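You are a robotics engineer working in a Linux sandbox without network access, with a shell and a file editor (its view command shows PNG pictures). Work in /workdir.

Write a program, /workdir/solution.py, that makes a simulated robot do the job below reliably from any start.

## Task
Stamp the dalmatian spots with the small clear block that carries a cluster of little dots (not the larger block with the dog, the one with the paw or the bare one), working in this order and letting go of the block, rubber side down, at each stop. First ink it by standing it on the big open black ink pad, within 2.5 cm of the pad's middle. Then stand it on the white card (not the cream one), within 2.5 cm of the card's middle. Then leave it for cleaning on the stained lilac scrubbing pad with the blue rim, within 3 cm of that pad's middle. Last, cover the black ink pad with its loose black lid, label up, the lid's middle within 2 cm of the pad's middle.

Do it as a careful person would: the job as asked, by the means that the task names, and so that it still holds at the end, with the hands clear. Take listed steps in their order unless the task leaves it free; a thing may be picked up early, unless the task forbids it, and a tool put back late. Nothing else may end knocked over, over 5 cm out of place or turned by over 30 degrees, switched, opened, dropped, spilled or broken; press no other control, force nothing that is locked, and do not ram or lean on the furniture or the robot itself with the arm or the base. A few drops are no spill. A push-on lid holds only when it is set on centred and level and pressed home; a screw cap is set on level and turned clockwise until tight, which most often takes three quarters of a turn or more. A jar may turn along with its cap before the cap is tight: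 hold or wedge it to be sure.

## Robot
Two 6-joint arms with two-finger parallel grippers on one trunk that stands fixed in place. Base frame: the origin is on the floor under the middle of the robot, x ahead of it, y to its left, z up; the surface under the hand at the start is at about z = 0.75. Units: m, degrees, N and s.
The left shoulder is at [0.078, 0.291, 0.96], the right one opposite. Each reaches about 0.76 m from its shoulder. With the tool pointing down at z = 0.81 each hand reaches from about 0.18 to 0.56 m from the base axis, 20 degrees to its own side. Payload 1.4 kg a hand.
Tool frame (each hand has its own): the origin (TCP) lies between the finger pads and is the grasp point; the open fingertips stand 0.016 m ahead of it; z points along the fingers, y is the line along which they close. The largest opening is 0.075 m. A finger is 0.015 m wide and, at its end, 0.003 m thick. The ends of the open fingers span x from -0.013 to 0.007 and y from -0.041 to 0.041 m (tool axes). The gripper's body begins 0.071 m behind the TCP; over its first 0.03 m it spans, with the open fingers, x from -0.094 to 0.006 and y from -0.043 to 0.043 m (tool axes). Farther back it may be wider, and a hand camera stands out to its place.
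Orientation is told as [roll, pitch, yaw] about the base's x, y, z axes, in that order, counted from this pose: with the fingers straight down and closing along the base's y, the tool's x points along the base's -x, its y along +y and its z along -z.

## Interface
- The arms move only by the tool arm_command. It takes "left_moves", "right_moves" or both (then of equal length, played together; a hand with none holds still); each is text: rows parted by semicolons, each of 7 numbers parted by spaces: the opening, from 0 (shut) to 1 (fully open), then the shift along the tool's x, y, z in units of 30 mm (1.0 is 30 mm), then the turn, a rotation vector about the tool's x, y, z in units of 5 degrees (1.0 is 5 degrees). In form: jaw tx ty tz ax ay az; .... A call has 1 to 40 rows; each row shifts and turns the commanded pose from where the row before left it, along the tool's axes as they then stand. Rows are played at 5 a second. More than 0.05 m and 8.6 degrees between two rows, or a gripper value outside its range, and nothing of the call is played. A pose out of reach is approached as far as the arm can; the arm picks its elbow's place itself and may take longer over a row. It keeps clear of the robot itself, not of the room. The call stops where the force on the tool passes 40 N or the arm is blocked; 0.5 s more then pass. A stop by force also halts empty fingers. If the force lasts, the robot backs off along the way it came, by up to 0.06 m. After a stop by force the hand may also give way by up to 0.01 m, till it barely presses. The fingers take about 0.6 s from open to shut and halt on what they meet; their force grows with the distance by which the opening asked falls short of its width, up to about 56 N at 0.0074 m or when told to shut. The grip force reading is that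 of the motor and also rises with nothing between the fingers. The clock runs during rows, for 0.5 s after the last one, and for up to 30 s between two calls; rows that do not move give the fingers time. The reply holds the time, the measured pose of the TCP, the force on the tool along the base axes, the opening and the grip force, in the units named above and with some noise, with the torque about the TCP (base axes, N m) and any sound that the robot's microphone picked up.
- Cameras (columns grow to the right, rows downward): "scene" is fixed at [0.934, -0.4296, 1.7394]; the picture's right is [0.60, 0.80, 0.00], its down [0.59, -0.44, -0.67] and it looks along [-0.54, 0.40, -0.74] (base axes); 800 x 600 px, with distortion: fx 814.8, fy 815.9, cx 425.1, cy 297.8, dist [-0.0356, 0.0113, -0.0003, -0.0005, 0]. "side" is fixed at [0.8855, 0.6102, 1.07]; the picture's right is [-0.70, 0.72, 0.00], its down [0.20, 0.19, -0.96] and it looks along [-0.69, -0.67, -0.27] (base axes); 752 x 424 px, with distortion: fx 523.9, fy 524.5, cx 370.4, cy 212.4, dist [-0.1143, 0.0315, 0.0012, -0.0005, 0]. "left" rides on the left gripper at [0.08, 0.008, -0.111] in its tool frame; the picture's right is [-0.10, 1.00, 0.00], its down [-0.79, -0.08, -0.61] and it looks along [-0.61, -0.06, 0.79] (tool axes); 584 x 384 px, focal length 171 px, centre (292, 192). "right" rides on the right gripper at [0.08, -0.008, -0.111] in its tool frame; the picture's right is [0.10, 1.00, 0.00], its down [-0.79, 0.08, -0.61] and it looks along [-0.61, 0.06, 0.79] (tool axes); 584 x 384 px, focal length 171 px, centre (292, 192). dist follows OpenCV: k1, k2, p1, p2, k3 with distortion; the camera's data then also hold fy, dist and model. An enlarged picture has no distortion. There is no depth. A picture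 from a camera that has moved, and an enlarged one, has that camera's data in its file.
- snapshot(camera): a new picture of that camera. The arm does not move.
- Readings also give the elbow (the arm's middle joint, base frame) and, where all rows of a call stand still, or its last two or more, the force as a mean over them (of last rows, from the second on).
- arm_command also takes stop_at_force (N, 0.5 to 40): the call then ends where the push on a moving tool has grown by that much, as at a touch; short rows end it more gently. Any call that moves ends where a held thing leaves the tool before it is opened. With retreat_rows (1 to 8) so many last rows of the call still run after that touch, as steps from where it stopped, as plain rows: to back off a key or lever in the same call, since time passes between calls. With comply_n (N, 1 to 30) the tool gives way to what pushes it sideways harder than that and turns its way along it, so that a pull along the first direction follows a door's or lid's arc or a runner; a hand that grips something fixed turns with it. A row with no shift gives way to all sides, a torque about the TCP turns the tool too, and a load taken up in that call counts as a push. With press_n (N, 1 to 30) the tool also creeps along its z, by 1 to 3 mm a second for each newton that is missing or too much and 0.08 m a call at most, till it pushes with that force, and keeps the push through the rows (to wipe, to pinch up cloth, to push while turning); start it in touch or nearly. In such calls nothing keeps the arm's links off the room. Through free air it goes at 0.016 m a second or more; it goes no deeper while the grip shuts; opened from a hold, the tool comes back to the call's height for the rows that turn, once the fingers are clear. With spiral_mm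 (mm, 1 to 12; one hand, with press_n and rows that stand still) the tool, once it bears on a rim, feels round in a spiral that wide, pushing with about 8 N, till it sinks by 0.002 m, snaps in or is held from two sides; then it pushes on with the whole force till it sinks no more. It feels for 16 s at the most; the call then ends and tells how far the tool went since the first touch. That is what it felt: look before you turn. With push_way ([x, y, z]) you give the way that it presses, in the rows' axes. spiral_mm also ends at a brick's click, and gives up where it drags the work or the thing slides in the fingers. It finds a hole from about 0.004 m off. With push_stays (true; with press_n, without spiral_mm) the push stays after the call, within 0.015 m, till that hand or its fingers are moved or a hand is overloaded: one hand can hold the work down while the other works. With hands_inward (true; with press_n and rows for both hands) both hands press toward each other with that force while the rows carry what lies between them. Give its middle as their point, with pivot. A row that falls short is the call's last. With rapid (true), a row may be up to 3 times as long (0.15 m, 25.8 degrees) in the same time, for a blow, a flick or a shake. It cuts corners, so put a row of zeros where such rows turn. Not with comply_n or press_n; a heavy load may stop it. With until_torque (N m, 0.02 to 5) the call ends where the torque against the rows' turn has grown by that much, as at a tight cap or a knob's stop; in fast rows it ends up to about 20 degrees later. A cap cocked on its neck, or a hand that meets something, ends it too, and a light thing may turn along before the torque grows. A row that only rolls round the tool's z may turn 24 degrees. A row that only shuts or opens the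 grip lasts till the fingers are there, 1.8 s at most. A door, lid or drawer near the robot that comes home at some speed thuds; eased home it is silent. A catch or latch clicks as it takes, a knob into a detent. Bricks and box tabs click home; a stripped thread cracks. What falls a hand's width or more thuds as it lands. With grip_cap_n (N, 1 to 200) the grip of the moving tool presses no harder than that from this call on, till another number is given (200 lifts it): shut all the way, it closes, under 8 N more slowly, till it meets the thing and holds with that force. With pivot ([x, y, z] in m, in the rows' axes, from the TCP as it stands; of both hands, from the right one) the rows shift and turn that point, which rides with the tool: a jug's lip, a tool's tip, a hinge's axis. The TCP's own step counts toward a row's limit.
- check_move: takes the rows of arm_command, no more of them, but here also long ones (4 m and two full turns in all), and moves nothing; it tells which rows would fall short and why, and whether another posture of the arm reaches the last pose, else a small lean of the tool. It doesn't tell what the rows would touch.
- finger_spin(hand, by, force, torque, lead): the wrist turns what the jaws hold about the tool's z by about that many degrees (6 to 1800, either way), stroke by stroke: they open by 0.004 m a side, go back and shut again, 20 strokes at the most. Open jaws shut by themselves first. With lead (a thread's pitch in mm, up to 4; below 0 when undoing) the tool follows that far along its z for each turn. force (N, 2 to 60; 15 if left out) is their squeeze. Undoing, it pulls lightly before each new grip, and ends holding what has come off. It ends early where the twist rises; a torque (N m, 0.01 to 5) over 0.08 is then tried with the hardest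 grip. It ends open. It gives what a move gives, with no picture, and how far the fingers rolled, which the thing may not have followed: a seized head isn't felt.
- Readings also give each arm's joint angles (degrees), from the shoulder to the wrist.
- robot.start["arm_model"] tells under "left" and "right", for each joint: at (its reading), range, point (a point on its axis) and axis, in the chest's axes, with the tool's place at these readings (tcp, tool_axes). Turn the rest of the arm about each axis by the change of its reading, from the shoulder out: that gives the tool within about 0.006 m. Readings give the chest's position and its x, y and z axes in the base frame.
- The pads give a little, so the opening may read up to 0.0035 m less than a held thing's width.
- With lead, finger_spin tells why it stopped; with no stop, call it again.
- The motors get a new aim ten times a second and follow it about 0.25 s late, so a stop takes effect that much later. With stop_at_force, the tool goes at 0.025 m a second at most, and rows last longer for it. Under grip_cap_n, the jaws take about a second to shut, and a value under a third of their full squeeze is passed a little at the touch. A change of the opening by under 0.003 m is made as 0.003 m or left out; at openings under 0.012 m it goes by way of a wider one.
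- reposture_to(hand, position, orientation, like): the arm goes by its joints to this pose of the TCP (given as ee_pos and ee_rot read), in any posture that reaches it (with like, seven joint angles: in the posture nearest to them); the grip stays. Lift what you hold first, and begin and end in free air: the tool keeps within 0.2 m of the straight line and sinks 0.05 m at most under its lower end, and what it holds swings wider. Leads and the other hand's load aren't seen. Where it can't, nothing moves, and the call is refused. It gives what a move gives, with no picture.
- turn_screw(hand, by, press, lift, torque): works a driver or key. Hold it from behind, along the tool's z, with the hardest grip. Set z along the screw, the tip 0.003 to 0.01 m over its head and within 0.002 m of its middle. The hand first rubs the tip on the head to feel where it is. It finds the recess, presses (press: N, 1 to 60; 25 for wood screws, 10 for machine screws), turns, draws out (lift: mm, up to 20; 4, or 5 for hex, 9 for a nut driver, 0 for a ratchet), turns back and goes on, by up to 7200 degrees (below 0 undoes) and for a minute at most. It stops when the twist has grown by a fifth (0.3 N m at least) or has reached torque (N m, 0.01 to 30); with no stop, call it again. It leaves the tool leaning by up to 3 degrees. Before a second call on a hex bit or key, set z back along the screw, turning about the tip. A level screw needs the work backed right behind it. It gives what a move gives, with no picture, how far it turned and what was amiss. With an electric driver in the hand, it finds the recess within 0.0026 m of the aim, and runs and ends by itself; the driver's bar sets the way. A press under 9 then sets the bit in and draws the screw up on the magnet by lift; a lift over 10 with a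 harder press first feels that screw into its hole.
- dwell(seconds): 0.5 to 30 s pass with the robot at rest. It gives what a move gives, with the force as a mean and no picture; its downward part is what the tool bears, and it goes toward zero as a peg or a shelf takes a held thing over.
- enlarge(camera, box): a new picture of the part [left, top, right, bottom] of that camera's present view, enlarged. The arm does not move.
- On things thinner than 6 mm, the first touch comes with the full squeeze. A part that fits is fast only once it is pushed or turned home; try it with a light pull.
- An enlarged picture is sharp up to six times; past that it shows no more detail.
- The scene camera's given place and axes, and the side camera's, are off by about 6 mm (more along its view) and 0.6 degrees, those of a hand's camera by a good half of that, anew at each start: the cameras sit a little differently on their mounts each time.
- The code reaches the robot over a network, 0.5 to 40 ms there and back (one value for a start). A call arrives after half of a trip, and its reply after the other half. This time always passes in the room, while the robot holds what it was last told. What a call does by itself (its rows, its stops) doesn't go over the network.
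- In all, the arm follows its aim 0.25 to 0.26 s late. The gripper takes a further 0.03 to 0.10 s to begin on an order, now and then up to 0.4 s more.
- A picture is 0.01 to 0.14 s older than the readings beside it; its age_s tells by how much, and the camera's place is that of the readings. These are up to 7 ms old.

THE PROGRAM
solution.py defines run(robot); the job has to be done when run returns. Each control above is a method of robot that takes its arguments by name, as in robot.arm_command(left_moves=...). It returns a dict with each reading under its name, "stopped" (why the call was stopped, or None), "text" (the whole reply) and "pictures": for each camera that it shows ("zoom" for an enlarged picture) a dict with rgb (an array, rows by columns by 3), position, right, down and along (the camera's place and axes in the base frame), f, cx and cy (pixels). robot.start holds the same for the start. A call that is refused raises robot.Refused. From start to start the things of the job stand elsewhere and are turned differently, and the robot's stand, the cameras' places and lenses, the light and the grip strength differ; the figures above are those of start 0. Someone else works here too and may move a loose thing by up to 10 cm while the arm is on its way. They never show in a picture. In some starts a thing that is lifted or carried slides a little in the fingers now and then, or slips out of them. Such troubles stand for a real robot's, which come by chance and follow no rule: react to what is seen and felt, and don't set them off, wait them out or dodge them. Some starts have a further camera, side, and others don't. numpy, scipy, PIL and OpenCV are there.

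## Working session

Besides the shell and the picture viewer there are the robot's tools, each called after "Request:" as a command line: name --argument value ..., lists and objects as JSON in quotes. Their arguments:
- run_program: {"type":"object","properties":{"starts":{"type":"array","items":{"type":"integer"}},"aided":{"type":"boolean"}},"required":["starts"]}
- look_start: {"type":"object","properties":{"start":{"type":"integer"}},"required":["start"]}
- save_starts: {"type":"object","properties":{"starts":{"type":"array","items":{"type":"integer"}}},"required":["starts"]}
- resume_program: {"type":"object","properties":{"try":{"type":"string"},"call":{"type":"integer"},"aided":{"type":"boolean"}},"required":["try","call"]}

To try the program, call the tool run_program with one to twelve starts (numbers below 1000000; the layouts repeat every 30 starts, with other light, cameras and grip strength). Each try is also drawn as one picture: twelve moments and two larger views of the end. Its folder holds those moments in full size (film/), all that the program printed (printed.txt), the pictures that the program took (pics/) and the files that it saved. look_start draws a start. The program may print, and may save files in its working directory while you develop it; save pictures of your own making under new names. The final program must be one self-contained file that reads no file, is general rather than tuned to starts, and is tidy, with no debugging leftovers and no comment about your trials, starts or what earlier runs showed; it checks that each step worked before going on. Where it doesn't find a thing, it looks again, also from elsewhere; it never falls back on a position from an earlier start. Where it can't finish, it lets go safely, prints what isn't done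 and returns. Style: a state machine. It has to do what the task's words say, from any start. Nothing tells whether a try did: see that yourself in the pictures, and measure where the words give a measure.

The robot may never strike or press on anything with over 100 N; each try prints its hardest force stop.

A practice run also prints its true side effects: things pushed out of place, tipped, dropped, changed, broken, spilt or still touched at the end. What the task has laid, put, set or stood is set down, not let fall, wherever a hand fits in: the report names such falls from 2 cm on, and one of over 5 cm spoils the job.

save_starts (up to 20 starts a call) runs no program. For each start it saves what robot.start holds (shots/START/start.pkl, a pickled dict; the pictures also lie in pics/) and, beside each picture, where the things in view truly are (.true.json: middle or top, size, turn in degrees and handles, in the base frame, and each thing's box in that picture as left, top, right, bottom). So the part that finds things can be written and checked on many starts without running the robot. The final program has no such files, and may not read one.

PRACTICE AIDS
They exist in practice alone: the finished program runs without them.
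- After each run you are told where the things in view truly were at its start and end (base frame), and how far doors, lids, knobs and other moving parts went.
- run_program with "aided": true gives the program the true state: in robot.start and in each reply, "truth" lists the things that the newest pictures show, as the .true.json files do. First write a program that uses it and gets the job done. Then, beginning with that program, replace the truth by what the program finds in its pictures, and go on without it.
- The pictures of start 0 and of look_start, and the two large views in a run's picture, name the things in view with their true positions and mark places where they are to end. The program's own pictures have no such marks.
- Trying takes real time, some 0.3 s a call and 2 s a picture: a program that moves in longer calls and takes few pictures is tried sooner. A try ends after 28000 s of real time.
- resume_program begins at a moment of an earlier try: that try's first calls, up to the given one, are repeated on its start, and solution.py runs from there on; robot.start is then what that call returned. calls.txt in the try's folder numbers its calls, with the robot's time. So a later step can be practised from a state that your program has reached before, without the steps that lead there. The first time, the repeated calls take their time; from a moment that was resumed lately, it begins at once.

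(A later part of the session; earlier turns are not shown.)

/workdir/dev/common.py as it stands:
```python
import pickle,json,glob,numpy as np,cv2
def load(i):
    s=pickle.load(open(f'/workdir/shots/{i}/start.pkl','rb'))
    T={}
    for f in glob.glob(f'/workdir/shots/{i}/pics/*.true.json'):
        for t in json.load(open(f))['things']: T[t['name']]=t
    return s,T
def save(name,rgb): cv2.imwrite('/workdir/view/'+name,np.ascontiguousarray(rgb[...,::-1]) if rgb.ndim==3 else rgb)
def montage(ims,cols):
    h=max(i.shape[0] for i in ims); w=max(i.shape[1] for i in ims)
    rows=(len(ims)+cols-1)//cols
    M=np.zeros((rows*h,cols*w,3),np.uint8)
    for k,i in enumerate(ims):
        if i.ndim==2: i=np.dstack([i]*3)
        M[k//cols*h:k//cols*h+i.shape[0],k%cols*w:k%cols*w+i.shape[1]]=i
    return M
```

View /workdir/view/m0.png

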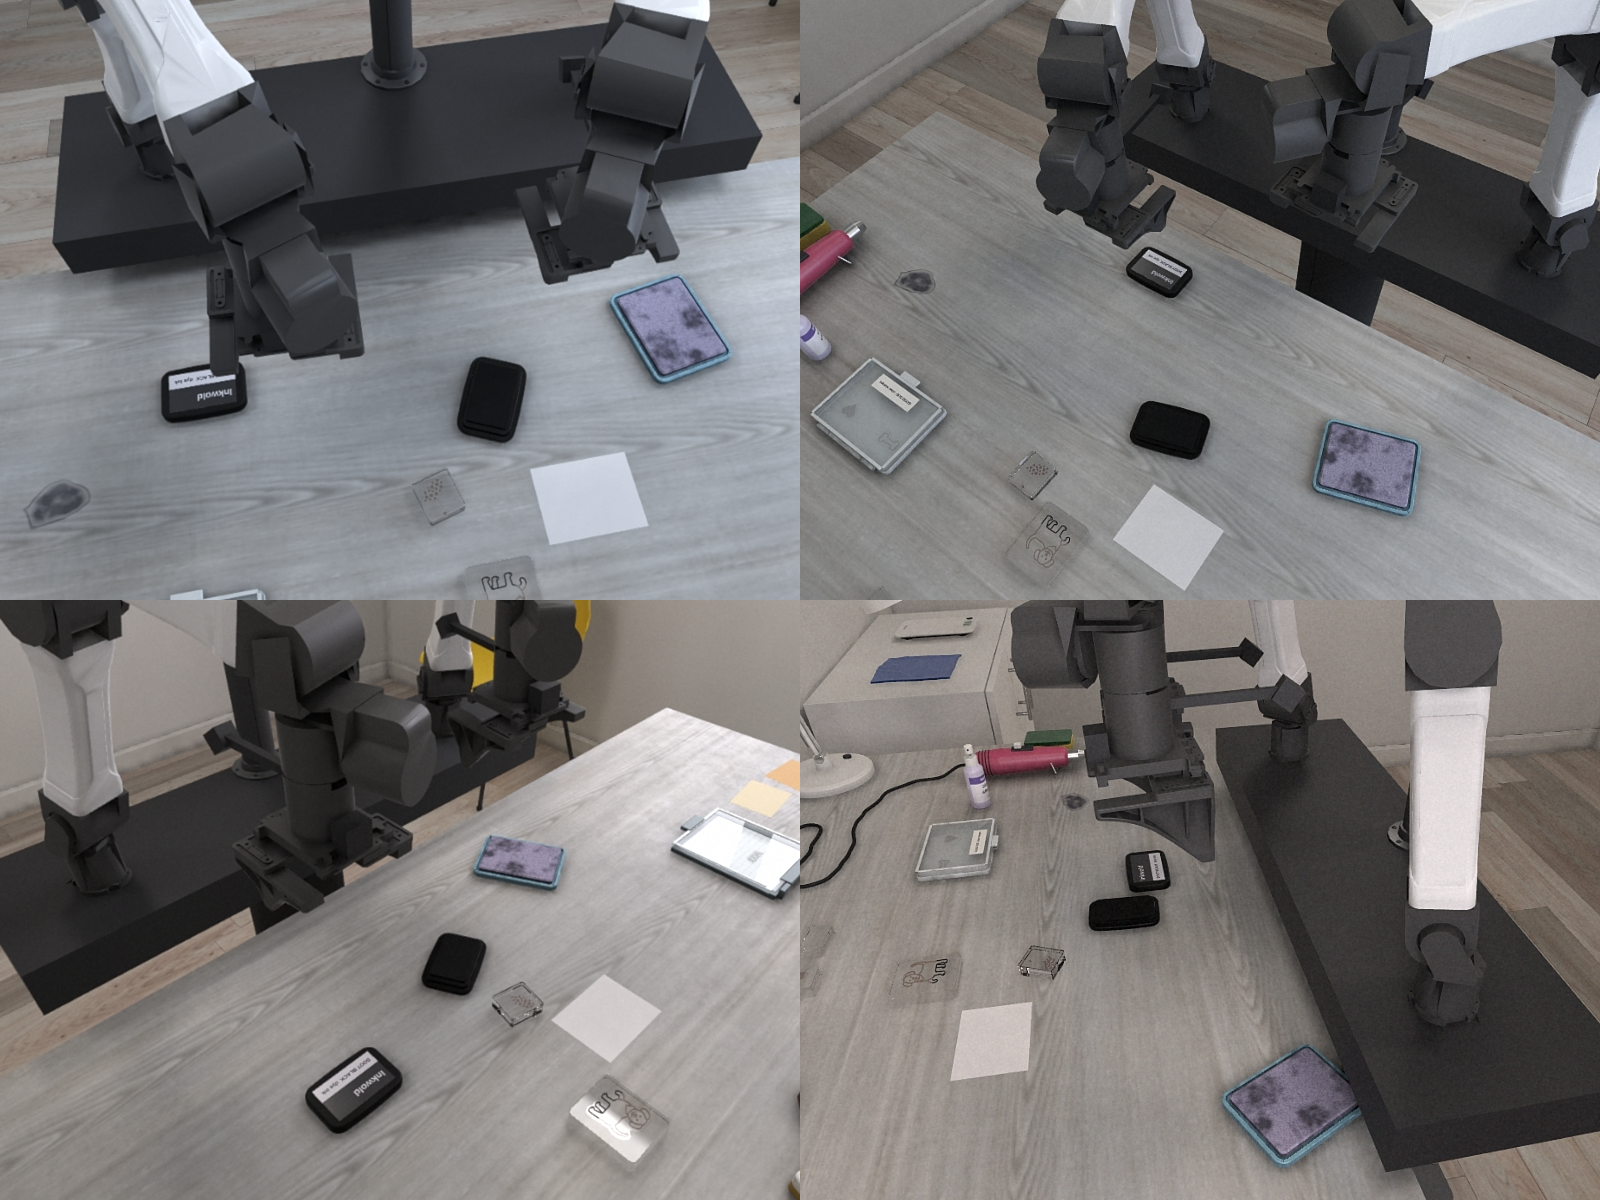

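View /workdir/view/m1.png

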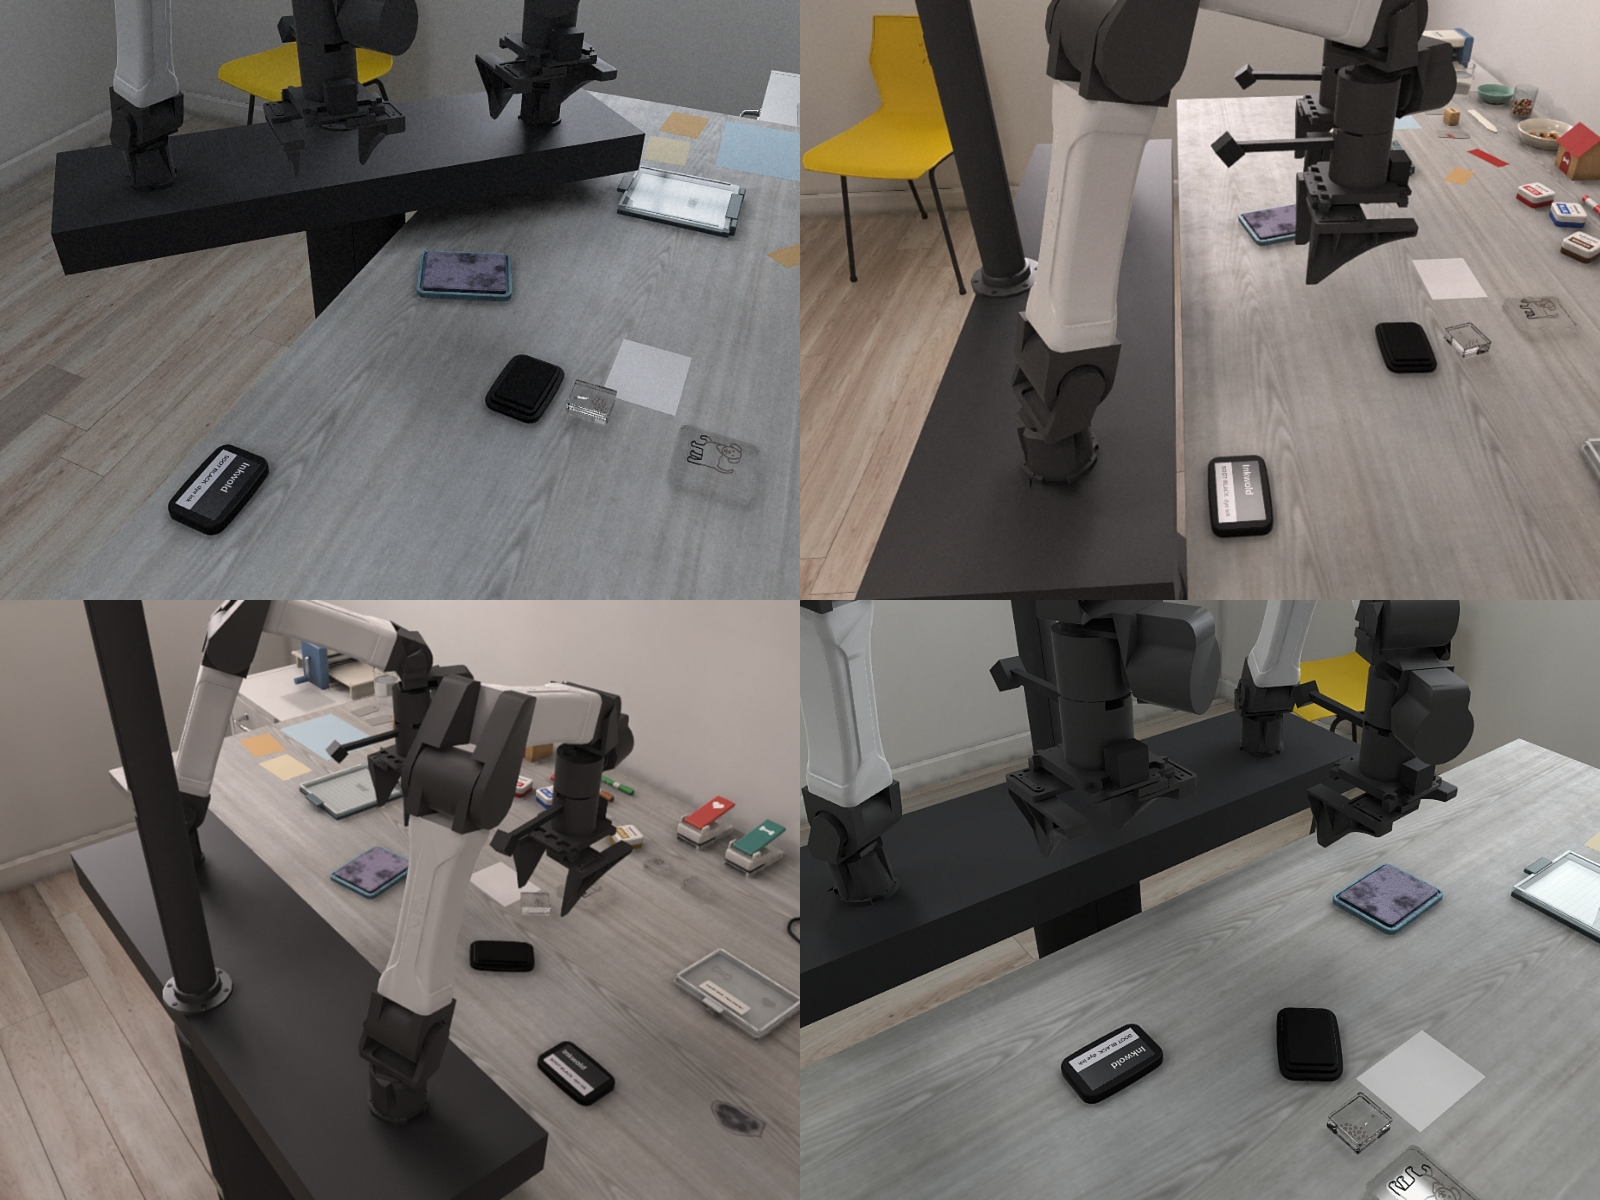

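```bash
cd /workdir && python3 -c "
import sys; sys.path.insert(0,'dev')
from common import *
L=np.array([0.06,0.3]);R=np.array([0.06,-0.3])
names=['small acrylic block','black ink pad','white card scrap','stamp scrubbing pad','black ink pad lid']
for i in range(30):
    s,T=load(i)
    o=f'{i:2d} '
    for n in names:
        c=np.array(T[n]['centre'][:2]); o+=f'| {c[0]:.2f},{c[1]:5.2f} {T[n].get(\"yaw\",0):4.0f} L{np.linalg.norm(c-L):.2f} R{np.linalg.norm(c-R):.2f} '
    print(o,T[names[0]]['foot_top_z'][0], 'side' in s['pictures'])
print([ 'side' in load(i)[0]['pictures'] for i in range(30,40)])
N=set()
for i in range(40): N|=set(load(i)[1])
print(N)
"
```

```text
 0 | 0.55,-0.01   31 L0.58 R0.56 | 0.39,-0.05  -55 L0.49 R0.41 | 0.58, 0.16    0 L0.54 R0.70 | 0.28, 0.24   89 L0.23 R0.58 | 0.25,-0.11  -90 L0.45 R0.27  0.753 True
 1 | 0.51,-0.05  -75 L0.56 R0.51 | 0.40, 0.04  -25 L0.43 R0.48 | 0.53, 0.11    0 L0.51 R0.63 | 0.35, 0.27   10 L0.29 R0.64 | 0.33,-0.29  -90 L0.65 R0.27  0.753 True
 2 | 0.67,-0.13  -93 L0.74 R0.63 | 0.52,-0.02  107 L0.56 R0.54 | 0.63, 0.06    0 L0.62 R0.68 | 0.42, 0.23  -74 L0.37 R0.64 | 0.31,-0.19  -90 L0.55 R0.27  0.753 True
 3 | 0.50,-0.01  168 L0.54 R0.53 | 0.40,-0.01  119 L0.46 R0.44 | 0.58, 0.06    0 L0.58 R0.63 | 0.32, 0.21 -152 L0.27 R0.58 | 0.45,-0.22  -90 L0.65 R0.40  0.753 True
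 4 | 0.62,-0.03   79 L0.65 R0.62 | 0.43,-0.14  112 L0.58 R0.40 | 0.63, 0.11    0 L0.60 R0.70 | 0.40, 0.19 -176 L0.36 R0.60 | 0.53,-0.23  -90 L0.71 R0.47  0.753 True
 5 | 0.58,-0.08   47 L0.64 R0.56 | 0.53,-0.18   89 L0.67 R0.49 | 0.63, 0.06    0 L0.62 R0.68 | 0.41, 0.23  -10 L0.36 R0.64 | 0.44,-0.11  -90 L0.56 R0.42  0.753 True
 6 | 0.50, 0.01    5 L0.52 R0.54 | 0.41,-0.04  -73 L0.49 R0.43 | 0.58, 0.16    0 L0.54 R0.70 | 0.32, 0.27  -83 L0.27 R0.62 | 0.28,-0.26  -90 L0.60 R0.22  0.753 True
 7 | 0.48, 0.01   -5 L0.51 R0.52 | 0.52,-0.10  -51 L0.61 R0.50 | 0.58, 0.16    0 L0.54 R0.70 | 0.30, 0.27   62 L0.24 R0.61 | 0.29,-0.21  -90 L0.56 R0.25  0.753 True
 8 | 0.52,-0.01 -162 L0.55 R0.54 | 0.50,-0.11 -107 L0.61 R0.48 | 0.58, 0.11    0 L0.56 R0.66 | 0.30, 0.18  -88 L0.27 R0.54 | 0.32,-0.13  -90 L0.50 R0.31  0.753 True
 9 | 0.58,-0.03  175 L0.62 R0.59 | 0.47,-0.06   18 L0.55 R0.48 | 0.58, 0.11    0 L0.56 R0.66 | 0.36, 0.21 -132 L0.31 R0.60 | 0.32,-0.34  -90 L0.69 R0.26  0.753 True
10 | 0.48, 0.05 -113 L0.49 R0.54 | 0.37,-0.05  177 L0.46 R0.40 | 0.53, 0.16    0 L0.49 R0.66 | 0.21, 0.32   26 L0.15 R0.63 | 0.32,-0.15  -90 L0.52 R0.30  0.753 True
11 | 0.54,-0.01  157 L0.57 R0.57 | 0.52,-0.11  -48 L0.62 R0.50 | 0.58, 0.16    0 L0.54 R0.70 | 0.42, 0.28   11 L0.36 R0.68 | 0.35,-0.27  -90 L0.64 R0.29  0.753 True
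12 | 0.57, 0.12  136 L0.54 R0.66 | 0.52, 0.06  -49 L0.52 R0.58 | 0.55, 0.21    0 L0.49 R0.70 | 0.29, 0.08   66 L0.32 R0.44 | 0.55,-0.29  -45 L0.77 R0.49  0.753 True
13 | 0.55,-0.05   15 L0.60 R0.55 | 0.47,-0.05  -93 L0.54 R0.48 | 0.58, 0.11    0 L0.56 R0.66 | 0.35, 0.29 -165 L0.29 R0.66 | 0.23,-0.27  -90 L0.60 R0.17  0.753 True
14 | 0.53,-0.03   50 L0.57 R0.54 | 0.40,-0.09  -40 L0.52 R0.40 | 0.53, 0.06    0 L0.53 R0.60 | 0.37, 0.22 -166 L0.32 R0.60 | 0.32,-0.33  -90 L0.68 R0.26  0.753 True
15 | 0.61,-0.07  -65 L0.66 R0.59 | 0.49,-0.18  105 L0.64 R0.44 | 0.63, 0.11    0 L0.60 R0.71 | 0.37, 0.20  169 L0.33 R0.59 | 0.33,-0.22  -90 L0.59 R0.28  0.753 True
16 | 0.54,-0.12 -162 L0.64 R0.51 | 0.46,-0.00  -53 L0.50 R0.50 | 0.63, 0.06    0 L0.62 R0.68 | 0.38, 0.25   60 L0.32 R0.63 | 0.47,-0.28  -90 L0.71 R0.41  0.753 True
17 | 0.58,-0.04   -1 L0.62 R0.59 | 0.48, 0.00  -41 L0.51 R0.51 | 0.58, 0.06    0 L0.58 R0.63 | 0.36, 0.27  -86 L0.30 R0.65 | 0.37,-0.18  -90 L0.57 R0.33  0.753 True
18 | 0.53, 0.01    9 L0.55 R0.56 | 0.47,-0.14  157 L0.60 R0.44 | 0.58, 0.11    0 L0.56 R0.67 | 0.28, 0.20   69 L0.24 R0.54 | 0.26,-0.11  -90 L0.45 R0.27  0.753 True
19 | 0.52,-0.02 -129 L0.56 R0.54 | 0.41,-0.01  -94 L0.46 R0.45 | 0.53, 0.11    0 L0.51 R0.63 | 0.38, 0.27   31 L0.32 R0.65 | 0.24,-0.24  -90 L0.57 R0.19  0.753 True
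20 | 0.57, 0.05  -55 L0.57 R0.62 | 0.43,-0.12 -167 L0.56 R0.41 | 0.58, 0.16    0 L0.54 R0.70 | 0.40, 0.23   44 L0.35 R0.63 | 0.30,-0.01  -90 L0.39 R0.38  0.753 True
21 | 0.57,-0.08  121 L0.64 R0.55 | 0.43,-0.07  132 L0.52 R0.43 | 0.58, 0.11    0 L0.56 R0.66 | 0.33, 0.29   85 L0.27 R0.65 | 0.26,-0.11  -90 L0.46 R0.27  0.753 True
22 | 0.60, 0.02  -34 L0.61 R0.62 | 0.48,-0.05  159 L0.55 R0.49 | 0.63, 0.16    0 L0.59 R0.73 | 0.38, 0.29  -21 L0.32 R0.67 | 0.37,-0.06  -90 L0.48 R0.39  0.753 True
23 | 0.59,-0.08  -66 L0.65 R0.57 | 0.42,-0.03   60 L0.49 R0.46 | 0.58, 0.11    0 L0.56 R0.66 | 0.40, 0.20  -85 L0.35 R0.60 | 0.23,-0.16  -90 L0.49 R0.22  0.753 True
24 | 0.52, 0.00 -156 L0.55 R0.55 | 0.41, 0.08   17 L0.41 R0.52 | 0.53, 0.16    0 L0.49 R0.66 | 0.30, 0.34  -92 L0.25 R0.68 | 0.35,-0.15  -90 L0.54 R0.33  0.753 True
25 | 0.62,-0.01  -12 L0.64 R0.63 | 0.49,-0.11   94 L0.59 R0.47 | 0.63, 0.11    0 L0.60 R0.70 | 0.37, 0.27 -107 L0.32 R0.65 | 0.45,-0.28  -90 L0.70 R0.39  0.753 True
26 | 0.49, 0.05 -134 L0.50 R0.56 | 0.55,-0.07   12 L0.62 R0.54 | 0.58, 0.16    0 L0.54 R0.70 | 0.42, 0.23   98 L0.37 R0.64 | 0.23,-0.15  -90 L0.49 R0.23  0.753 True
27 | 0.57,-0.01   38 L0.60 R0.59 | 0.41, 0.10    2 L0.40 R0.53 | 0.58, 0.16    0 L0.54 R0.70 | 0.31, 0.29 -155 L0.25 R0.64 | 0.31,-0.24  -90 L0.59 R0.25  0.753 True
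28 | 0.57,-0.07   24 L0.63 R0.56 | 0.45,-0.05   46 L0.53 R0.46 | 0.63, 0.11    0 L0.60 R0.70 | 0.41, 0.25  -20 L0.35 R0.65 | 0.47,-0.19  -90 L0.64 R0.42  0.753 True
29 | 0.49,-0.14  -25 L0.61 R0.46 | 0.30,-0.01   27 L0.40 R0.38 | 0.53, 0.06    0 L0.53 R0.59 | 0.25, 0.18  157 L0.23 R0.52 | 0.32,-0.37  -90 L0.72 R0.27  0.753 True
[True, True, True, True, True, True, True, True, True, True]
{'brown ink pad', 'bone stamp', 'stamp scrubbing pad', 'large acrylic block', 'dog stamp', 'kraft card offcut', 'stamping platform lid', 'stamp case', 'stamping platform', 'heart stamp', 'stamp case lid', 'mister pump head', 'heat tool', 'stamp cleaner mister', 'woof word stamp', 'heat tool switch', 'bowl stamp', 'black ink pad lid', 'sponge', 'brown ink pad lid', 'white card scrap', 'black ink pad', 'small acrylic block'}
```

```bash
cd /workdir && cat > solution.py <<'E'
import numpy as np, pickle, time
from scipy.spatial.transform import Rotation as Rot
R0=np.diag([-1.,1,-1])
def rot(rpy): return Rot.from_euler('xyz',rpy,degrees=True).as_matrix()@R0
def rows(p0,Ra,p1,Rb,jaw,step=0.03,ang=6):
    rv=Rot.from_matrix(Ra.T@Rb).as_rotvec()
    n=int(max(1,np.ceil(np.linalg.norm(p1-p0)/step),np.ceil(np.degrees(np.linalg.norm(rv))/ang)))
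    out=[];R=Ra.copy()
    for i in range(n):
        d=R.T@(p1-p0)/n/0.03; a=np.degrees(rv/n)/5
        out.append(' '.join(f'{v:.5f}' for v in [jaw,*d,*a])); R=R@Rot.from_rotvec(rv/n).as_matrix()
    return '; '.join(out)
def run(robot):
    log=[]
    s=robot.start
    print([k for k in s]); print(s['truth'])
    T={t['name']:t for t in s['truth']['things']} if isinstance(s['truth'],dict) else {t['name']:t for t in s['truth']}
    for n in ['small acrylic block','black ink pad','black ink pad lid']:
        b=T[n]['box'] if 'box' in T[n] else None
        c=s['pictures']['scene']; d=np.array(T[n]['centre'])-c['position']
        u=c['cx']+c['f']*d@c['right']/(d@c['along']); v=c['cy']+c['f']*d@c['down']/(d@c['along'])
        r=robot.enlarge(camera='scene',box=[int(u-66),int(v-50),int(u+66),int(v+50)]); log.append(r)
        print(r['text'], {k:(v if k!='rgb' else v.shape) for k,v in r['pictures']['zoom'].items()})
    p=np.array(s['right_ee_pos']);R=rot(s['right_ee_rot'])
    b=np.array(T['small acrylic block']['centre'])
    for tgt,rpy in [(b+[0,0,0.12],[0,-30,31]),(b+[0,0,0.05],[0,-30,31]),(b+[0,0,0.05],[0,-30,31])]:
        rw=rows(p,R,tgt,rot(rpy),1)
        print(robot.check_move(right_moves=rw))
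        r=robot.arm_command(right_moves=rw); log.append(r); print(tgt,rpy,r['text'],list(r['pictures']), list(r))
        p=tgt;R=rot(rpy)
        r=robot.snapshot(camera='right'); log.append(r);print(r['text'],list(r))
        r=robot.enlarge(camera='right',box=[192,110,392,260]); log.append(r)
        print(r['text'], {k:(v if k!='rgb' else v.shape) for k,v in r['pictures']['zoom'].items()})
    pickle.dump(log,open('log.pkl','wb'))
E
```

```text
(no output)
```

Request:
run_program --starts '[0]' --aided true

```text
start 0: the program ran to its end; ended at 5 s after 15 calls; force stops 0; side effects: none; picture: runs/003_start0/film.png
truly, at the start (base frame, m): small acrylic block middle [0.546, -0.013, 0.762], turned 31.0 degrees; black ink pad middle [0.394, -0.054, 0.757], turned -55.0 degrees; white card scrap middle [0.583, 0.16, 0.75], its own corners [[0.541, 0.215, 0.75], [0.541, 0.107, 0.75], [0.625, 0.106, 0.75], [0.625, 0.214, 0.75]], 100% lying open; stamp scrubbing pad middle [0.285, 0.239, 0.757], turned 89.0 degrees; black ink pad lid middle [0.25, -0.107, 0.755], turned -90.0 degrees
truly, at the end (base frame, m): small acrylic block middle [0.546, -0.013, 0.762], turned 31.0 degrees; black ink pad middle [0.394, -0.054, 0.757], turned -55.0 degrees; white card scrap middle [0.583, 0.16, 0.75], its own corners [[0.541, 0.215, 0.75], [0.541, 0.107, 0.75], [0.625, 0.106, 0.75], [0.625, 0.214, 0.75]], 100% lying open; stamp scrubbing pad middle [0.285, 0.239, 0.757], turned 89.0 degrees; black ink pad lid middle [0.25, -0.107, 0.755], turned -90.0 degrees; dog stamp middle [0.672, 0.048, 0.769], turned -90.0 degrees; large acrylic block middle [0.673, 0.047, 0.758], turned 90.0 degrees; bone stamp middle [0.69, -0.223, 0.756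], turned -90.0 degrees; bowl stamp middle [0.644, -0.265, 0.756], turned -90.0 degrees; stamp case lid middle [0.669, -0.265, 0.766], turned to -0.0 degrees (shut 0.0, open 178.0); stamp case middle [0.667, -0.265, 0.754], turned -90.0 degrees; paw stamp middle [0.833, 0.025, 0.769], turned -90.0 degrees; square acrylic block middle [0.832, 0.025, 0.758], turned 90.0 degrees; long acrylic block middle [0.836, -0.06, 0.758], turned -96.0 degrees; heart stamp middle [0.688, -0.305, 0.756], turned -90.0 degrees; gold ink pad lid middle [0.856, 0.122, 0.768], turned -111.0 degrees
truly, parts that move: stamp case lid turns from 0 (shut) to 178 (open) degrees: -0 at the start, -0 to -0 on the way, -0 at the end
': [0.667, -0.265, 0.754], 'size': [0.15, 0.116, 0.009], 'yaw': -90.0, 'tilt': 0, 'foot_top_z': [0.75, 0.759]}, {'name': 'paw stamp', 'centre': [0.833, 0.025, 0.769], 'size': [0.023, 0.021, 0.003], 'yaw': -90.0, 'tilt': 0, 'foot_top_z': [0.767, 0.77]}, {'name': 'square acrylic block', 'centre': [0.832, 0.025, 0.758], 'size': [0.04, 0.04, 0.017], 'yaw': 90.0, 'tilt': 180, 'foot_top_z': [0.75, 0.767]}, {'name': 'long acrylic block', 'centre': [0.836, -0.06, 0.758], 'size': [0.05, 0.032, 0.017], 'yaw': -96.0, 'tilt': 0, 'foot_top_z': [0.75, 0.767]}, {'name': 'heart stamp', 'centre': [0.688, -0.305, 0.756], 'size': [0.024, 0.022, 0.003], 'yaw': -90.0, 'tilt': 0, 'foot_top_z': [0.754, 0.757]}, {'name': 'gold ink pad lid', 'centre': [0.856, 0.122, 0.768], 'size': [0.05, 0.05, 0.012], 'yaw': -111.0, 'tilt': 0, 'foot_top_z': [0.762, 0.774]}], 'pictures': {}}
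[ 0.546 -0.013  0.812] [0, -30, 31] t: 4.5
left_ee_pos: [0.2951, 0.1555, 1.0229]
left_ee_rot: [-0.5, 0.0, 0.0]
left_force: [0.3, 0.2, -1.1]
left_mean force: [-0.05, 0.06, -0.14]
left_moment: [-0.05, 0.03, 0.03]
left_opening: 0.075
left_finger_force: 0.0
left_joint angles: [27.1, 9.8, 0.0, 84.2, 85.8, 89.5, 27.1]
left_elbow: [0.118, 0.2708, 1.2198]
right_ee_pos: [0.5487, -0.014, 0.8208]
right_ee_rot: [-0.3, -30.9, 30.7]
right_force: [0.0, 0.9, 2.3]
right_mean force: [-0.28, 0.65, 1.59]
right_moment: [-0.03, 0.05, -0.07]
right_opening: 0.075
right_finger_force: 0.0
right_joint angles: [30.4, 55.0, 0.0, 63.0, 31.2, 90.1, -0.2]
right_elbow: [0.264, -0.1801, 1.1109]
right joints allow a turn about the tool's z of: [120.0, -120.0]
chest position: [-0.0001, -0.0, 0.9599]
chest axes: [[1.0, 0.0, 0.0], [0.0, 1.0, 0.0], [0.0, 0.0, 1.0]] [] ['stopped', 'text', 't', 'left_ee_pos', 'left_ee_rot', 'left_force', 'left_mean force', 'left_moment', 'left_opening', 'left_finger_force', 'left_joint angles', 'left_elbow', 'right_ee_pos', 'right_ee_rot', 'right_force', 'right_mean force', 'right_moment', 'right_opening', 'right_finger_force', 'right_joint angles', 'right_elbow', "right joints allow a turn about the tool's z of", 'chest position', 'chest axes', 'truth', 'pictures']
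taken ['stopped', 'text', 'taken', 'truth', 'pictures']
2.56 times; it has an f, cx and cy of its own {'position': array([ 0.4434, -0.0846,  0.8754]), 'right': array([-0.5782,  0.8142, -0.0533]), 'down': array([0.2718, 0.2538, 0.9283]), 'along': array([ 0.7693,  0.5222, -0.368 ]), 'f': 438.1, 'cx': 292.0, 'cy': 209.9, 'age_s': 0.03, 'rgb': (384, 584, 3)}
```

```bash
cd /workdir && ls runs/003_start0 runs/003_start0/* && cat runs/003_start0/calls.txt | cut -c1-150 && grep -v "^left\|^chest" runs/003_start0/printed.txt | cut -c1-420 | head -60
```

```text
runs/003_start0/calls.txt
runs/003_start0/film.png
runs/003_start0/log.pkl
runs/003_start0/printed.txt
runs/003_start0/solution.py

runs/003_start0:
calls.txt
film
film.png
log.pkl
pics
printed.txt
solution.py

runs/003_start0/film:
00_0s.png
01_0s.png
02_0s.png
03_0s.png
04_0s.png
05_0s.png
06_5s.png
07_5s.png
08_5s.png
09_5s.png
10_5s.png
11_5s.png

runs/003_start0/pics:
000_left.json
000_left.png
000_right.json
000_right.png
000_scene.json
000_scene.png
000_side.json
000_side.png
001_zoom.json
001_zoom.png
002_zoom.json
002_zoom.png
003_zoom.json
003_zoom.png
006_right.json
006_right.png
007_zoom.json
007_zoom.png
010_right.json
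010_right.png
011_zoom.json
011_zoom.png
014_right.json
014_right.png
015_zoom.json
015_zoom.png
1 0.1 s enlarge
2 0.1 s enlarge
3 0.1 s enlarge
4 0.2 s check_move
5 2.7 s arm_command
6 2.7 s snapshot
7 2.7 s enlarge
8 2.7 s check_move
9 3.8 s arm_command
10 3.8 s snapshot
11 3.8 s enlarge
12 3.8 s check_move
13 4.5 s arm_command
14 4.5 s snapshot
15 4.5 s enlarge
['stopped', 'text', 't', 'left_ee_pos', 'left_ee_rot', 'left_force', 'left_moment', 'left_opening', 'left_finger_force', 'left_joint angles', 'left_elbow', 'right_ee_pos', 'right_ee_rot', 'right_force', 'right_moment', 'right_opening', 'right_finger_force', 'right_joint angles', 'right_elbow', 'chest position', 'chest axes', 'truth', 'pictures', 'arm_model']
[{'name': 'small acrylic block', 'centre': [0.546, -0.013, 0.762], 'size': [0.042, 0.048, 0.017], 'yaw': 31.0, 'tilt': 0, 'foot_top_z': [0.753, 0.77]}, {'name': 'black ink pad', 'centre': [0.394, -0.054, 0.757], 'size': [0.1, 0.069, 0.015], 'yaw': -55.0, 'tilt': 0, 'foot_top_z': [0.75, 0.765]}, {'name': 'white card scrap', 'centre': [0.583, 0.16, 0.75], 'corners': [[0.625, 0.106, 0.75], [0.625, 0.214, 0.75], [0.541, 
5.98 times; it has an f, cx and cy of its own {'position': array([ 0.934 , -0.4296,  1.7394]), 'right': array([0.6004, 0.7997, 0.    ]), 'down': array([ 0.5915, -0.4441, -0.673 ]), 'along': array([-0.5382,  0.4041, -0.7396]), 'f': 4870.6, 'cx': -43.8, 'cy': -772.3, 'age_s': 0.07, 'rgb': (602, 800, 3)}
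6.01 times; it has an f, cx and cy of its own {'position': array([ 0.934 , -0.4296,  1.7394]), 'right': array([0.6004, 0.7997, 0.    ]), 'down': array([ 0.5915, -0.4441, -0.673 ]), 'along': array([-0.5382,  0.4041, -0.7396]), 'f': 4895.9, 'cx': 502.6, 'cy': -427.6, 'age_s': 0.09, 'rgb': (602, 800, 3)}
6.01 times; it has an f, cx and cy of its own {'position': array([ 0.934 , -0.4296,  1.7394]), 'right': array([0.6004, 0.7997, 0.    ]), 'down': array([ 0.5915, -0.4441, -0.673 ]), 'along': array([-0.5382,  0.4041, -0.7396]), 'f': 4895.9, 'cx': 1014.3, 'cy': -151.3, 'age_s': 0.054, 'rgb': (602, 800, 3)}
{'stopped': None, 'text': 'every row is in reach', 'every row is in reach': '', 'truth': [{'name': 'small acrylic block', 'centre': [0.546, -0.013, 0.762], 'size': [0.042, 0.048, 0.017], 'yaw': 31.0, 'tilt': 0, 'foot_top_z': [0.753, 0.77]}, {'name': 'black ink pad', 'centre': [0.394, -0.054, 0.757], 'size': [0.1, 0.069, 0.015], 'yaw': -55.0, 'tilt': 0, 'foot_top_z': [0.75, 0.765]}, {'name': 'white card scrap', 'centr
[ 0.546 -0.013  0.882] [0, -30, 31] t: 2.7
right_ee_pos: [0.547, -0.0136, 0.883]
right_ee_rot: [-0.3, -30.3, 30.7]
right_force: [-9.3, -5.4, -0.7]
right_moment: [-0.03, -0.04, -0.06]
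right_opening: 0.075
right_finger_force: 0.2
right_joint angles: [30.5, 52.5, 0.0, 53.0, 44.2, 90.2, -0.2]
right_elbow: [0.2582, -0.183, 1.121]
right joints allow a turn about the tool's z of: [120.0, -120.0]
taken ['stopped', 'text', 'taken', 'truth', 'pictures']
2.56 times; it has an f, cx and cy of its own {'position': array([ 0.4421, -0.0841,  0.9393]), 'right': array([-0.5787,  0.8138, -0.0529]), 'down': array([0.2794, 0.2587, 0.9246]), 'along': array([ 0.7662,  0.5203, -0.377 ]), 'f': 438.1, 'cx': 292.0, 'cy': 209.9, 'age_s': 0.039, 'rgb': (384, 584, 3)}
{'stopped': None, 'text': 'every row is in reach', 'every row is in reach': '', 'truth': [{'name': 'small acrylic block', 'centre': [0.546, -0.013, 0.762], 'size': [0.042, 0.048, 0.017], 'yaw': 31.0, 'tilt': 0, 'foot_top_z': [0.753, 0.77]}, {'name': 'black ink pad', 'centre': [0.394, -0.054, 0.757], 'size': [0.1, 0.069, 0.015], 'yaw': -55.0, 'tilt': 0, 'foot_top_z': [0.75, 0.765]}, {'name': 'white card scrap', 'centr
[ 0.546 -0.013  0.812] [0, -30, 31] t: 3.8
right_ee_pos: [0.5487, -0.014, 0.8206]
right_ee_rot: [-0.3, -30.9, 30.7]
right_force: [-0.3, 0.7, 3.0]
right_moment: [-0.05, 0.11, -0.05]
right_opening: 0.075
right_finger_force: 0.0
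right_joint angles: [30.4, 55.0, 0.0, 63.0, 31.2, 90.1, -0.2]
right_elbow: [0.264, -0.1801, 1.1109]
right joints allow a turn about the tool's z of: [120.0, -120.0]
taken ['stopped', 'text', 'taken', 'truth', 'pictures']
2.56 times; it has an f, cx and cy of its own {'position': array([ 0.4435, -0.0845,  0.8753]), 'right': array([-0.5782,  0.8141, -0.0533]), 'down': array([0.2718, 0.2537, 0.9283]), 'along': array([ 0.7692,  0.5223, -0.368 ]), 'f': 438.1, 'cx': 292.0, 'cy': 209.9, 'age_s': 0.044, 'rgb': (384, 584, 3)}
{'stopped': None, 'text': 'every row is in reach', 'every row is in reach': '', 'truth': [{'name': 'small acrylic block', 'centre': [0.546, -0.013, 0.762], 'size': [0.042, 0.048, 0.017], 'yaw': 31.0, 'tilt': 0, 'foot_top_z': [0.753, 0.77]}, {'name': 'black ink pad', 'centre': [0.394, -0.054, 0.757], 'size': [0.1, 0.069, 0.015], 'yaw': -55.0, 'tilt': 0, 'foot_top_z': [0.75, 0.765]}, {'name': 'white card scrap', 'centr
[ 0.546 -0.013  0.812] [0, -30, 31] t: 4.5
right_ee_pos: [0.5487, -0.014, 0.8208]
right_ee_rot: [-0.3, -30.9, 30.7]
right_force: [0.0, 0.9, 2.3]
right_mean force: [-0.28, 0.65, 1.59]
right_moment: [-0.03, 0.05, -0.07]
right_opening: 0.075
right_finger_force: 0.0
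right_joint angles: [30.4, 55.0, 0.0, 63.0, 31.2, 90.1, -0.2]
right_elbow: [0.264, -0.1801, 1.1109]
right joints allow a turn about the tool's z of: [120.0, -120.0]
taken ['stopped', 'text', 'taken', 'truth', 'pictures']
2.56 times; it has an f, cx and cy of its own {'position': array([ 0.4434, -0.0846,  0.8754]), 'right': array([-0.5782,  0.8142, -0.0533]), 'down': array([0.2718, 0.2538, 0.9283]), 'along': array([ 0.7693,  0.5222, -0.368 ]), 'f': 438.1, 'cx': 292.0, 'cy': 209.9, 'age_s': 0.03, 'rgb': (384, 584, 3)}
```

```bash
cd /workdir && python3 -c "
import sys; sys.path.insert(0,'dev')
from common import *
log=pickle.load(open('runs/003_start0/log.pkl','rb'))
ims=[p['rgb'] for r in log for p in r['pictures'].values()]
print([i.shape for i in ims])
save('m0.png',montage([cv2.resize(i,(584,438)) for i in ims[:2]]+ims[3:7],2))
"
```

```text
[(602, 800, 3), (602, 800, 3), (602, 800, 3), (384, 584, 3), (384, 584, 3), (384, 584, 3), (384, 584, 3), (384, 584, 3), (384, 584, 3)]
```

View /workdir/view/m0.png

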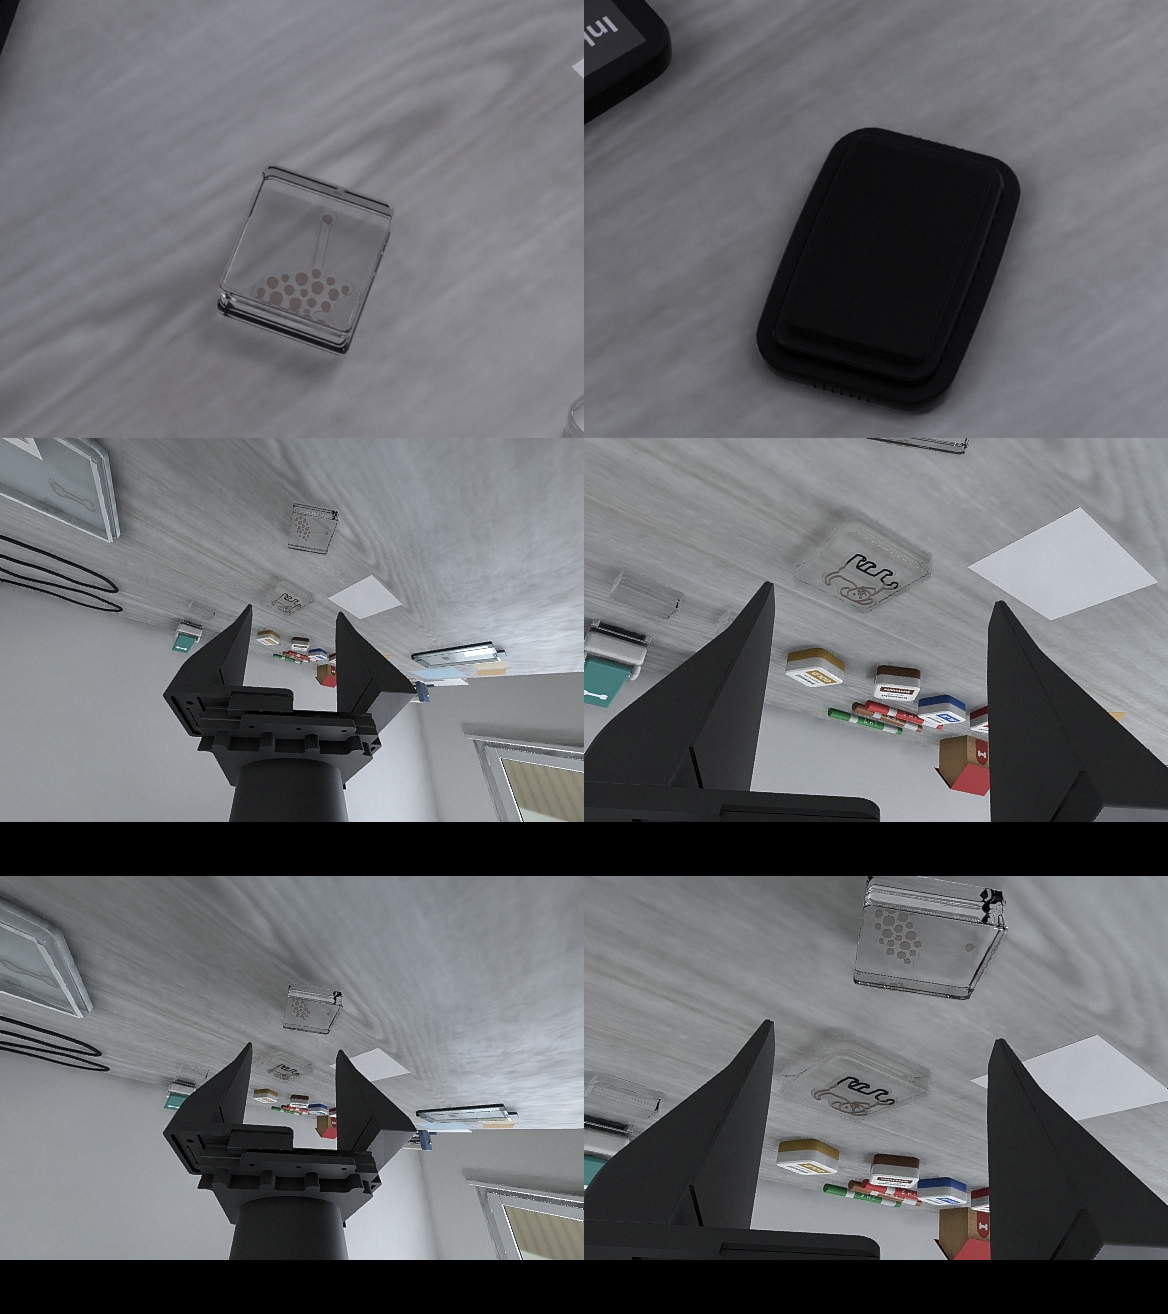

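```bash
cd /workdir && cat > dev/kin.py <<'E'
import sys; sys.path.insert(0,'/workdir/dev')
from common import *
from scipy.spatial.transform import Rotation as Rot
R0=np.diag([-1.,1,-1])
def rot(rpy): return Rot.from_euler('xyz',rpy,degrees=True).as_matrix()@R0
def fk(m,q):
    p=np.array(m['tcp']);R=np.array(m['tool_axes']).T
    for j in reversed(range(7)):
        a=np.array(m['axis'][j]); 
        if not a.any(): continue
        Q=Rot.from_rotvec(a/np.linalg.norm(a)*np.radians(q[j]-m['at'][j])).as_matrix(); o=np.array(m['point'][j])
        p=o+Q@(p-o);R=Q@R
    return p,R
if __name__=='__main__':
    np.set_printoptions(precision=4,suppress=True,linewidth=150)
    s,_=load(0)
    for i in range(1,8):
        t,_=load(i)
        for h in ['left','right']:
            m=s['arm_model'][h]; p,R=fk(m,t[h+'_joint angles'])
            print(h,p+[0,0,.96]-t[h+'_ee_pos'],np.degrees(Rot.from_matrix(R@rot(t[h+'_ee_rot']).T).as_rotvec()))
    for i in range(4):
      for h in ['left','right']:
        m=load(i)[0]['arm_model'][h];P=np.array(m['point']);A=np.array(m['axis']);R=np.array(m['tool_axes']).T
        # wrist centre: closest point of axes 5 and 6
        t=np.linalg.lstsq(np.c_[A[5],-A[6]],P[6]-P[5],rcond=None)[0]; W=P[5]+t[0]*A[5]
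        print(np.linalg.norm((P[1]-P[0])[:2]),np.linalg.norm(P[3]-P[1]),np.linalg.norm(P[4]-P[3]),np.linalg.norm(W-P[4]),R.T@(m['tcp']-W),m['at'],
          np.degrees(np.arccos((P[3]-P[1])@(P[4]-P[3])/np.linalg.norm(P[3]-P[1])/np.linalg.norm(P[4]-P[3]))).round(2),np.degrees(np.arccos((P[3]-P[1])[2]/np.linalg.norm(P[3]-P[1]))).round(2),np.degrees(np.arccos((W-P[4])@(P[4]-P[3])/np.linalg.norm(W-P[4])/np.linalg.norm(P[4]-P[3]))).round(2))
    for h in ['left','right']:
      for i in range(3):
        t,_=load(i);c=t['pictures'][h];R=rot(t[h+'_ee_rot'])
        print(h,R.T@(c['position']-t[h+'_ee_pos']),R.T@c['right'],R.T@c['down'],R.T@c['along'],c['f'],c['cx'],c['cy'],c['rgb'].shape)
    print(set((load(i)[0]['pictures']['left']['f'],load(i)[0]['pictures']['right']['f'],load(i)[0]['pictures']['left']['rgb'].shape,load(i)[0]['pictures']['scene']['rgb'].shape,load(i)[0]['pictures']['side']['rgb'].shape) for i in range(40)))
    for i in range(0,40,3): c=load(i)[0]['pictures']['side']; print(c['position'],c['along'],c['f'])
E
python3 dev/kin.py
```

```text
left [-0.0004  0.0002 -0.0004] [0.0931 0.0162 0.0075]
right [-0.0001 -0.     -0.0001] [-0.0837  0.0241  0.1037]
left [0.0002 0.0004 0.0003] [ 0.0019 -0.0601  0.0039]
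right [0.0004 0.0002 0.0003] [ 0.0094 -0.0927  0.0041]
left [-0.      0.      0.0001] [-0.0242 -0.0362  0.0062]
right [-0.0003 -0.0003  0.0001] [-0.0229  0.0542  0.0037]
left [-0.0001  0.      0.0001] [-0.0421  0.0615  0.1042]
right [ 0.     -0.0002 -0.0003] [-0.0393  0.0796  0.004 ]
left [-0.0003  0.0003 -0.0002] [0.0133 0.0452 0.0061]
right [ 0.0002 -0.0001 -0.0002] [-0.0405 -0.0125  0.0038]
left [-0.0004  0.0001 -0.0001] [0.0252 0.0194 0.0051]
right [ 0.0003  0.0001 -0.0001] [-0.032   0.0292  0.0053]
left [ 0.0005  0.0001 -0.0001] [ 0.0057 -0.0808  0.0044]
right [0. 0. 0.] [0.0109 0.0181 0.0042]
0.019991248085099635 0.264015605599366 0.252308501640353 0.07396640845053717 [ 0.044  -0.      0.1663] [27.11, 9.76, 0.0, 84.17, 85.83, 89.53, 27.06] 70.43 9.75 99.65
0.020012246250733588 0.2639783892670004 0.25216861422468895 0.07399942208093083 [0.044  0.     0.1663] [44.21, 17.1, 0.0, 91.53, 70.79, 89.57, 44.29] 77.76 17.11 84.53
0.02003397114902585 0.2639792037263542 0.25227383930958835 0.07407893741229589 [ 0.0441 -0.      0.1663] [31.86, 16.9, 0.0, 91.05, 71.5, 90.25, 31.65] 77.3 16.88 85.26
0.0200179919072818 0.26397776421509445 0.25233513429564264 0.07399099447541202 [ 0.044  -0.0001  0.1663] [21.76, 21.58, 0.0, 85.7, 72.59, 89.67, 21.61] 71.96 21.56 86.41
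0.019972481067709123 0.2639837873809677 0.2522049563351204 0.07397850267690197 [ 0.0441 -0.      0.1664] [41.71, 12.41, 0.0, 83.12, 84.22, 89.58, 41.52] 69.32 12.43 98.0
0.020002499843769533 0.2640232754891129 0.25227673297393083 0.0740180345671296 [ 0.044  -0.      0.1663] [20.6, 19.94, 0.0, 88.61, 71.13, 89.49, 20.49] 74.86 19.94 84.93
0.01994918544703016 0.2640350166171146 0.25225552521203576 0.07403793690717816 [ 0.0439 -0.      0.1663] [32.02, 17.21, 0.0, 83.33, 78.98, 90.4, 31.92] 69.55 17.22 92.79
0.020019240744843445 0.26394872608141146 0.25230118905784016 0.07393007743189241 [ 0.044  -0.      0.1663] [19.11, 17.61, 0.0, 87.7, 74.36, 89.59, 19.12] 73.95 17.6 88.15
left [ 0.0802  0.0077 -0.1097] [-0.0966  0.9953  0.0008] [-0.7878 -0.0761 -0.6111] [-0.6081 -0.0597  0.7916] 171.1 292.0 192.0 (384, 584, 3)
left [ 0.0806  0.0081 -0.1097] [-0.0985  0.9952 -0.0008] [-0.7865 -0.0783 -0.6127] [-0.6098 -0.0598  0.7903] 171.1 292.0 192.0 (384, 584, 3)
left [ 0.0805  0.0084 -0.1101] [-0.097   0.9953  0.0004] [-0.7875 -0.0766 -0.6115] [-0.6086 -0.0597  0.7912] 171.1 292.0 192.0 (384, 584, 3)
right [ 0.0814 -0.0078 -0.1115] [0.098  0.9952 0.0001] [-0.7877  0.0776 -0.611 ] [-0.6081  0.0598  0.7916] 171.1 292.0 192.0 (384, 584, 3)
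right [ 0.0799 -0.0077 -0.1116] [0.0978 0.9952 0.0012] [-0.7865  0.0779 -0.6127] [-0.6099  0.0589  0.7902] 171.1 292.0 192.0 (384, 584, 3)
right [ 0.08   -0.0074 -0.1116] [0.0976 0.9952 0.0009] [-0.7874  0.0778 -0.6115] [-0.6086  0.0591  0.7912] 171.1 292.0 192.0 (384, 584, 3)
{(171.1, 171.1, (384, 584, 3), (600, 800, 3), (424, 752, 3))}
[0.8855 0.6102 1.07  ] [-0.6915 -0.6687 -0.2732] 523.9
[0.1762 0.7767 1.0789] [ 0.2292 -0.9285 -0.2922] 523.9
[ 0.3013 -0.83    1.066 ] [-0.0854  0.9607 -0.264 ] 523.9
[ 0.3077 -0.8618  1.1243] [-0.0365  0.9339 -0.3557] 516.2
[ 1.1497 -0.9151  1.1957] [-0.6314  0.719  -0.2904] 523.9
[0.634  0.7184 1.1297] [-0.3661 -0.871  -0.3276] 523.9
[0.5385 1.1456 1.1273] [-0.1725 -0.9617 -0.2131] 523.9
[ 0.8831 -0.4807  1.0548] [-0.7099  0.6517 -0.267 ] 523.4
[0.1324 0.8269 1.1475] [ 0.2675 -0.8793 -0.394 ] 476.4
[0.3986 0.8771 1.1079] [-0.0128 -0.9499 -0.3122] 523.9
[0.0317 0.8064 1.1551] [ 0.3112 -0.882  -0.3539] 523.9
[ 0.2297 -0.7509  1.1351] [ 0.1547  0.9257 -0.3453] 523.9
[0.8149 0.6598 1.1472] [-0.6101 -0.7024 -0.3667] 523.9
[ 0.4015 -1.1832  1.2682] [-0.0939  0.9323 -0.3493] 523.9
```

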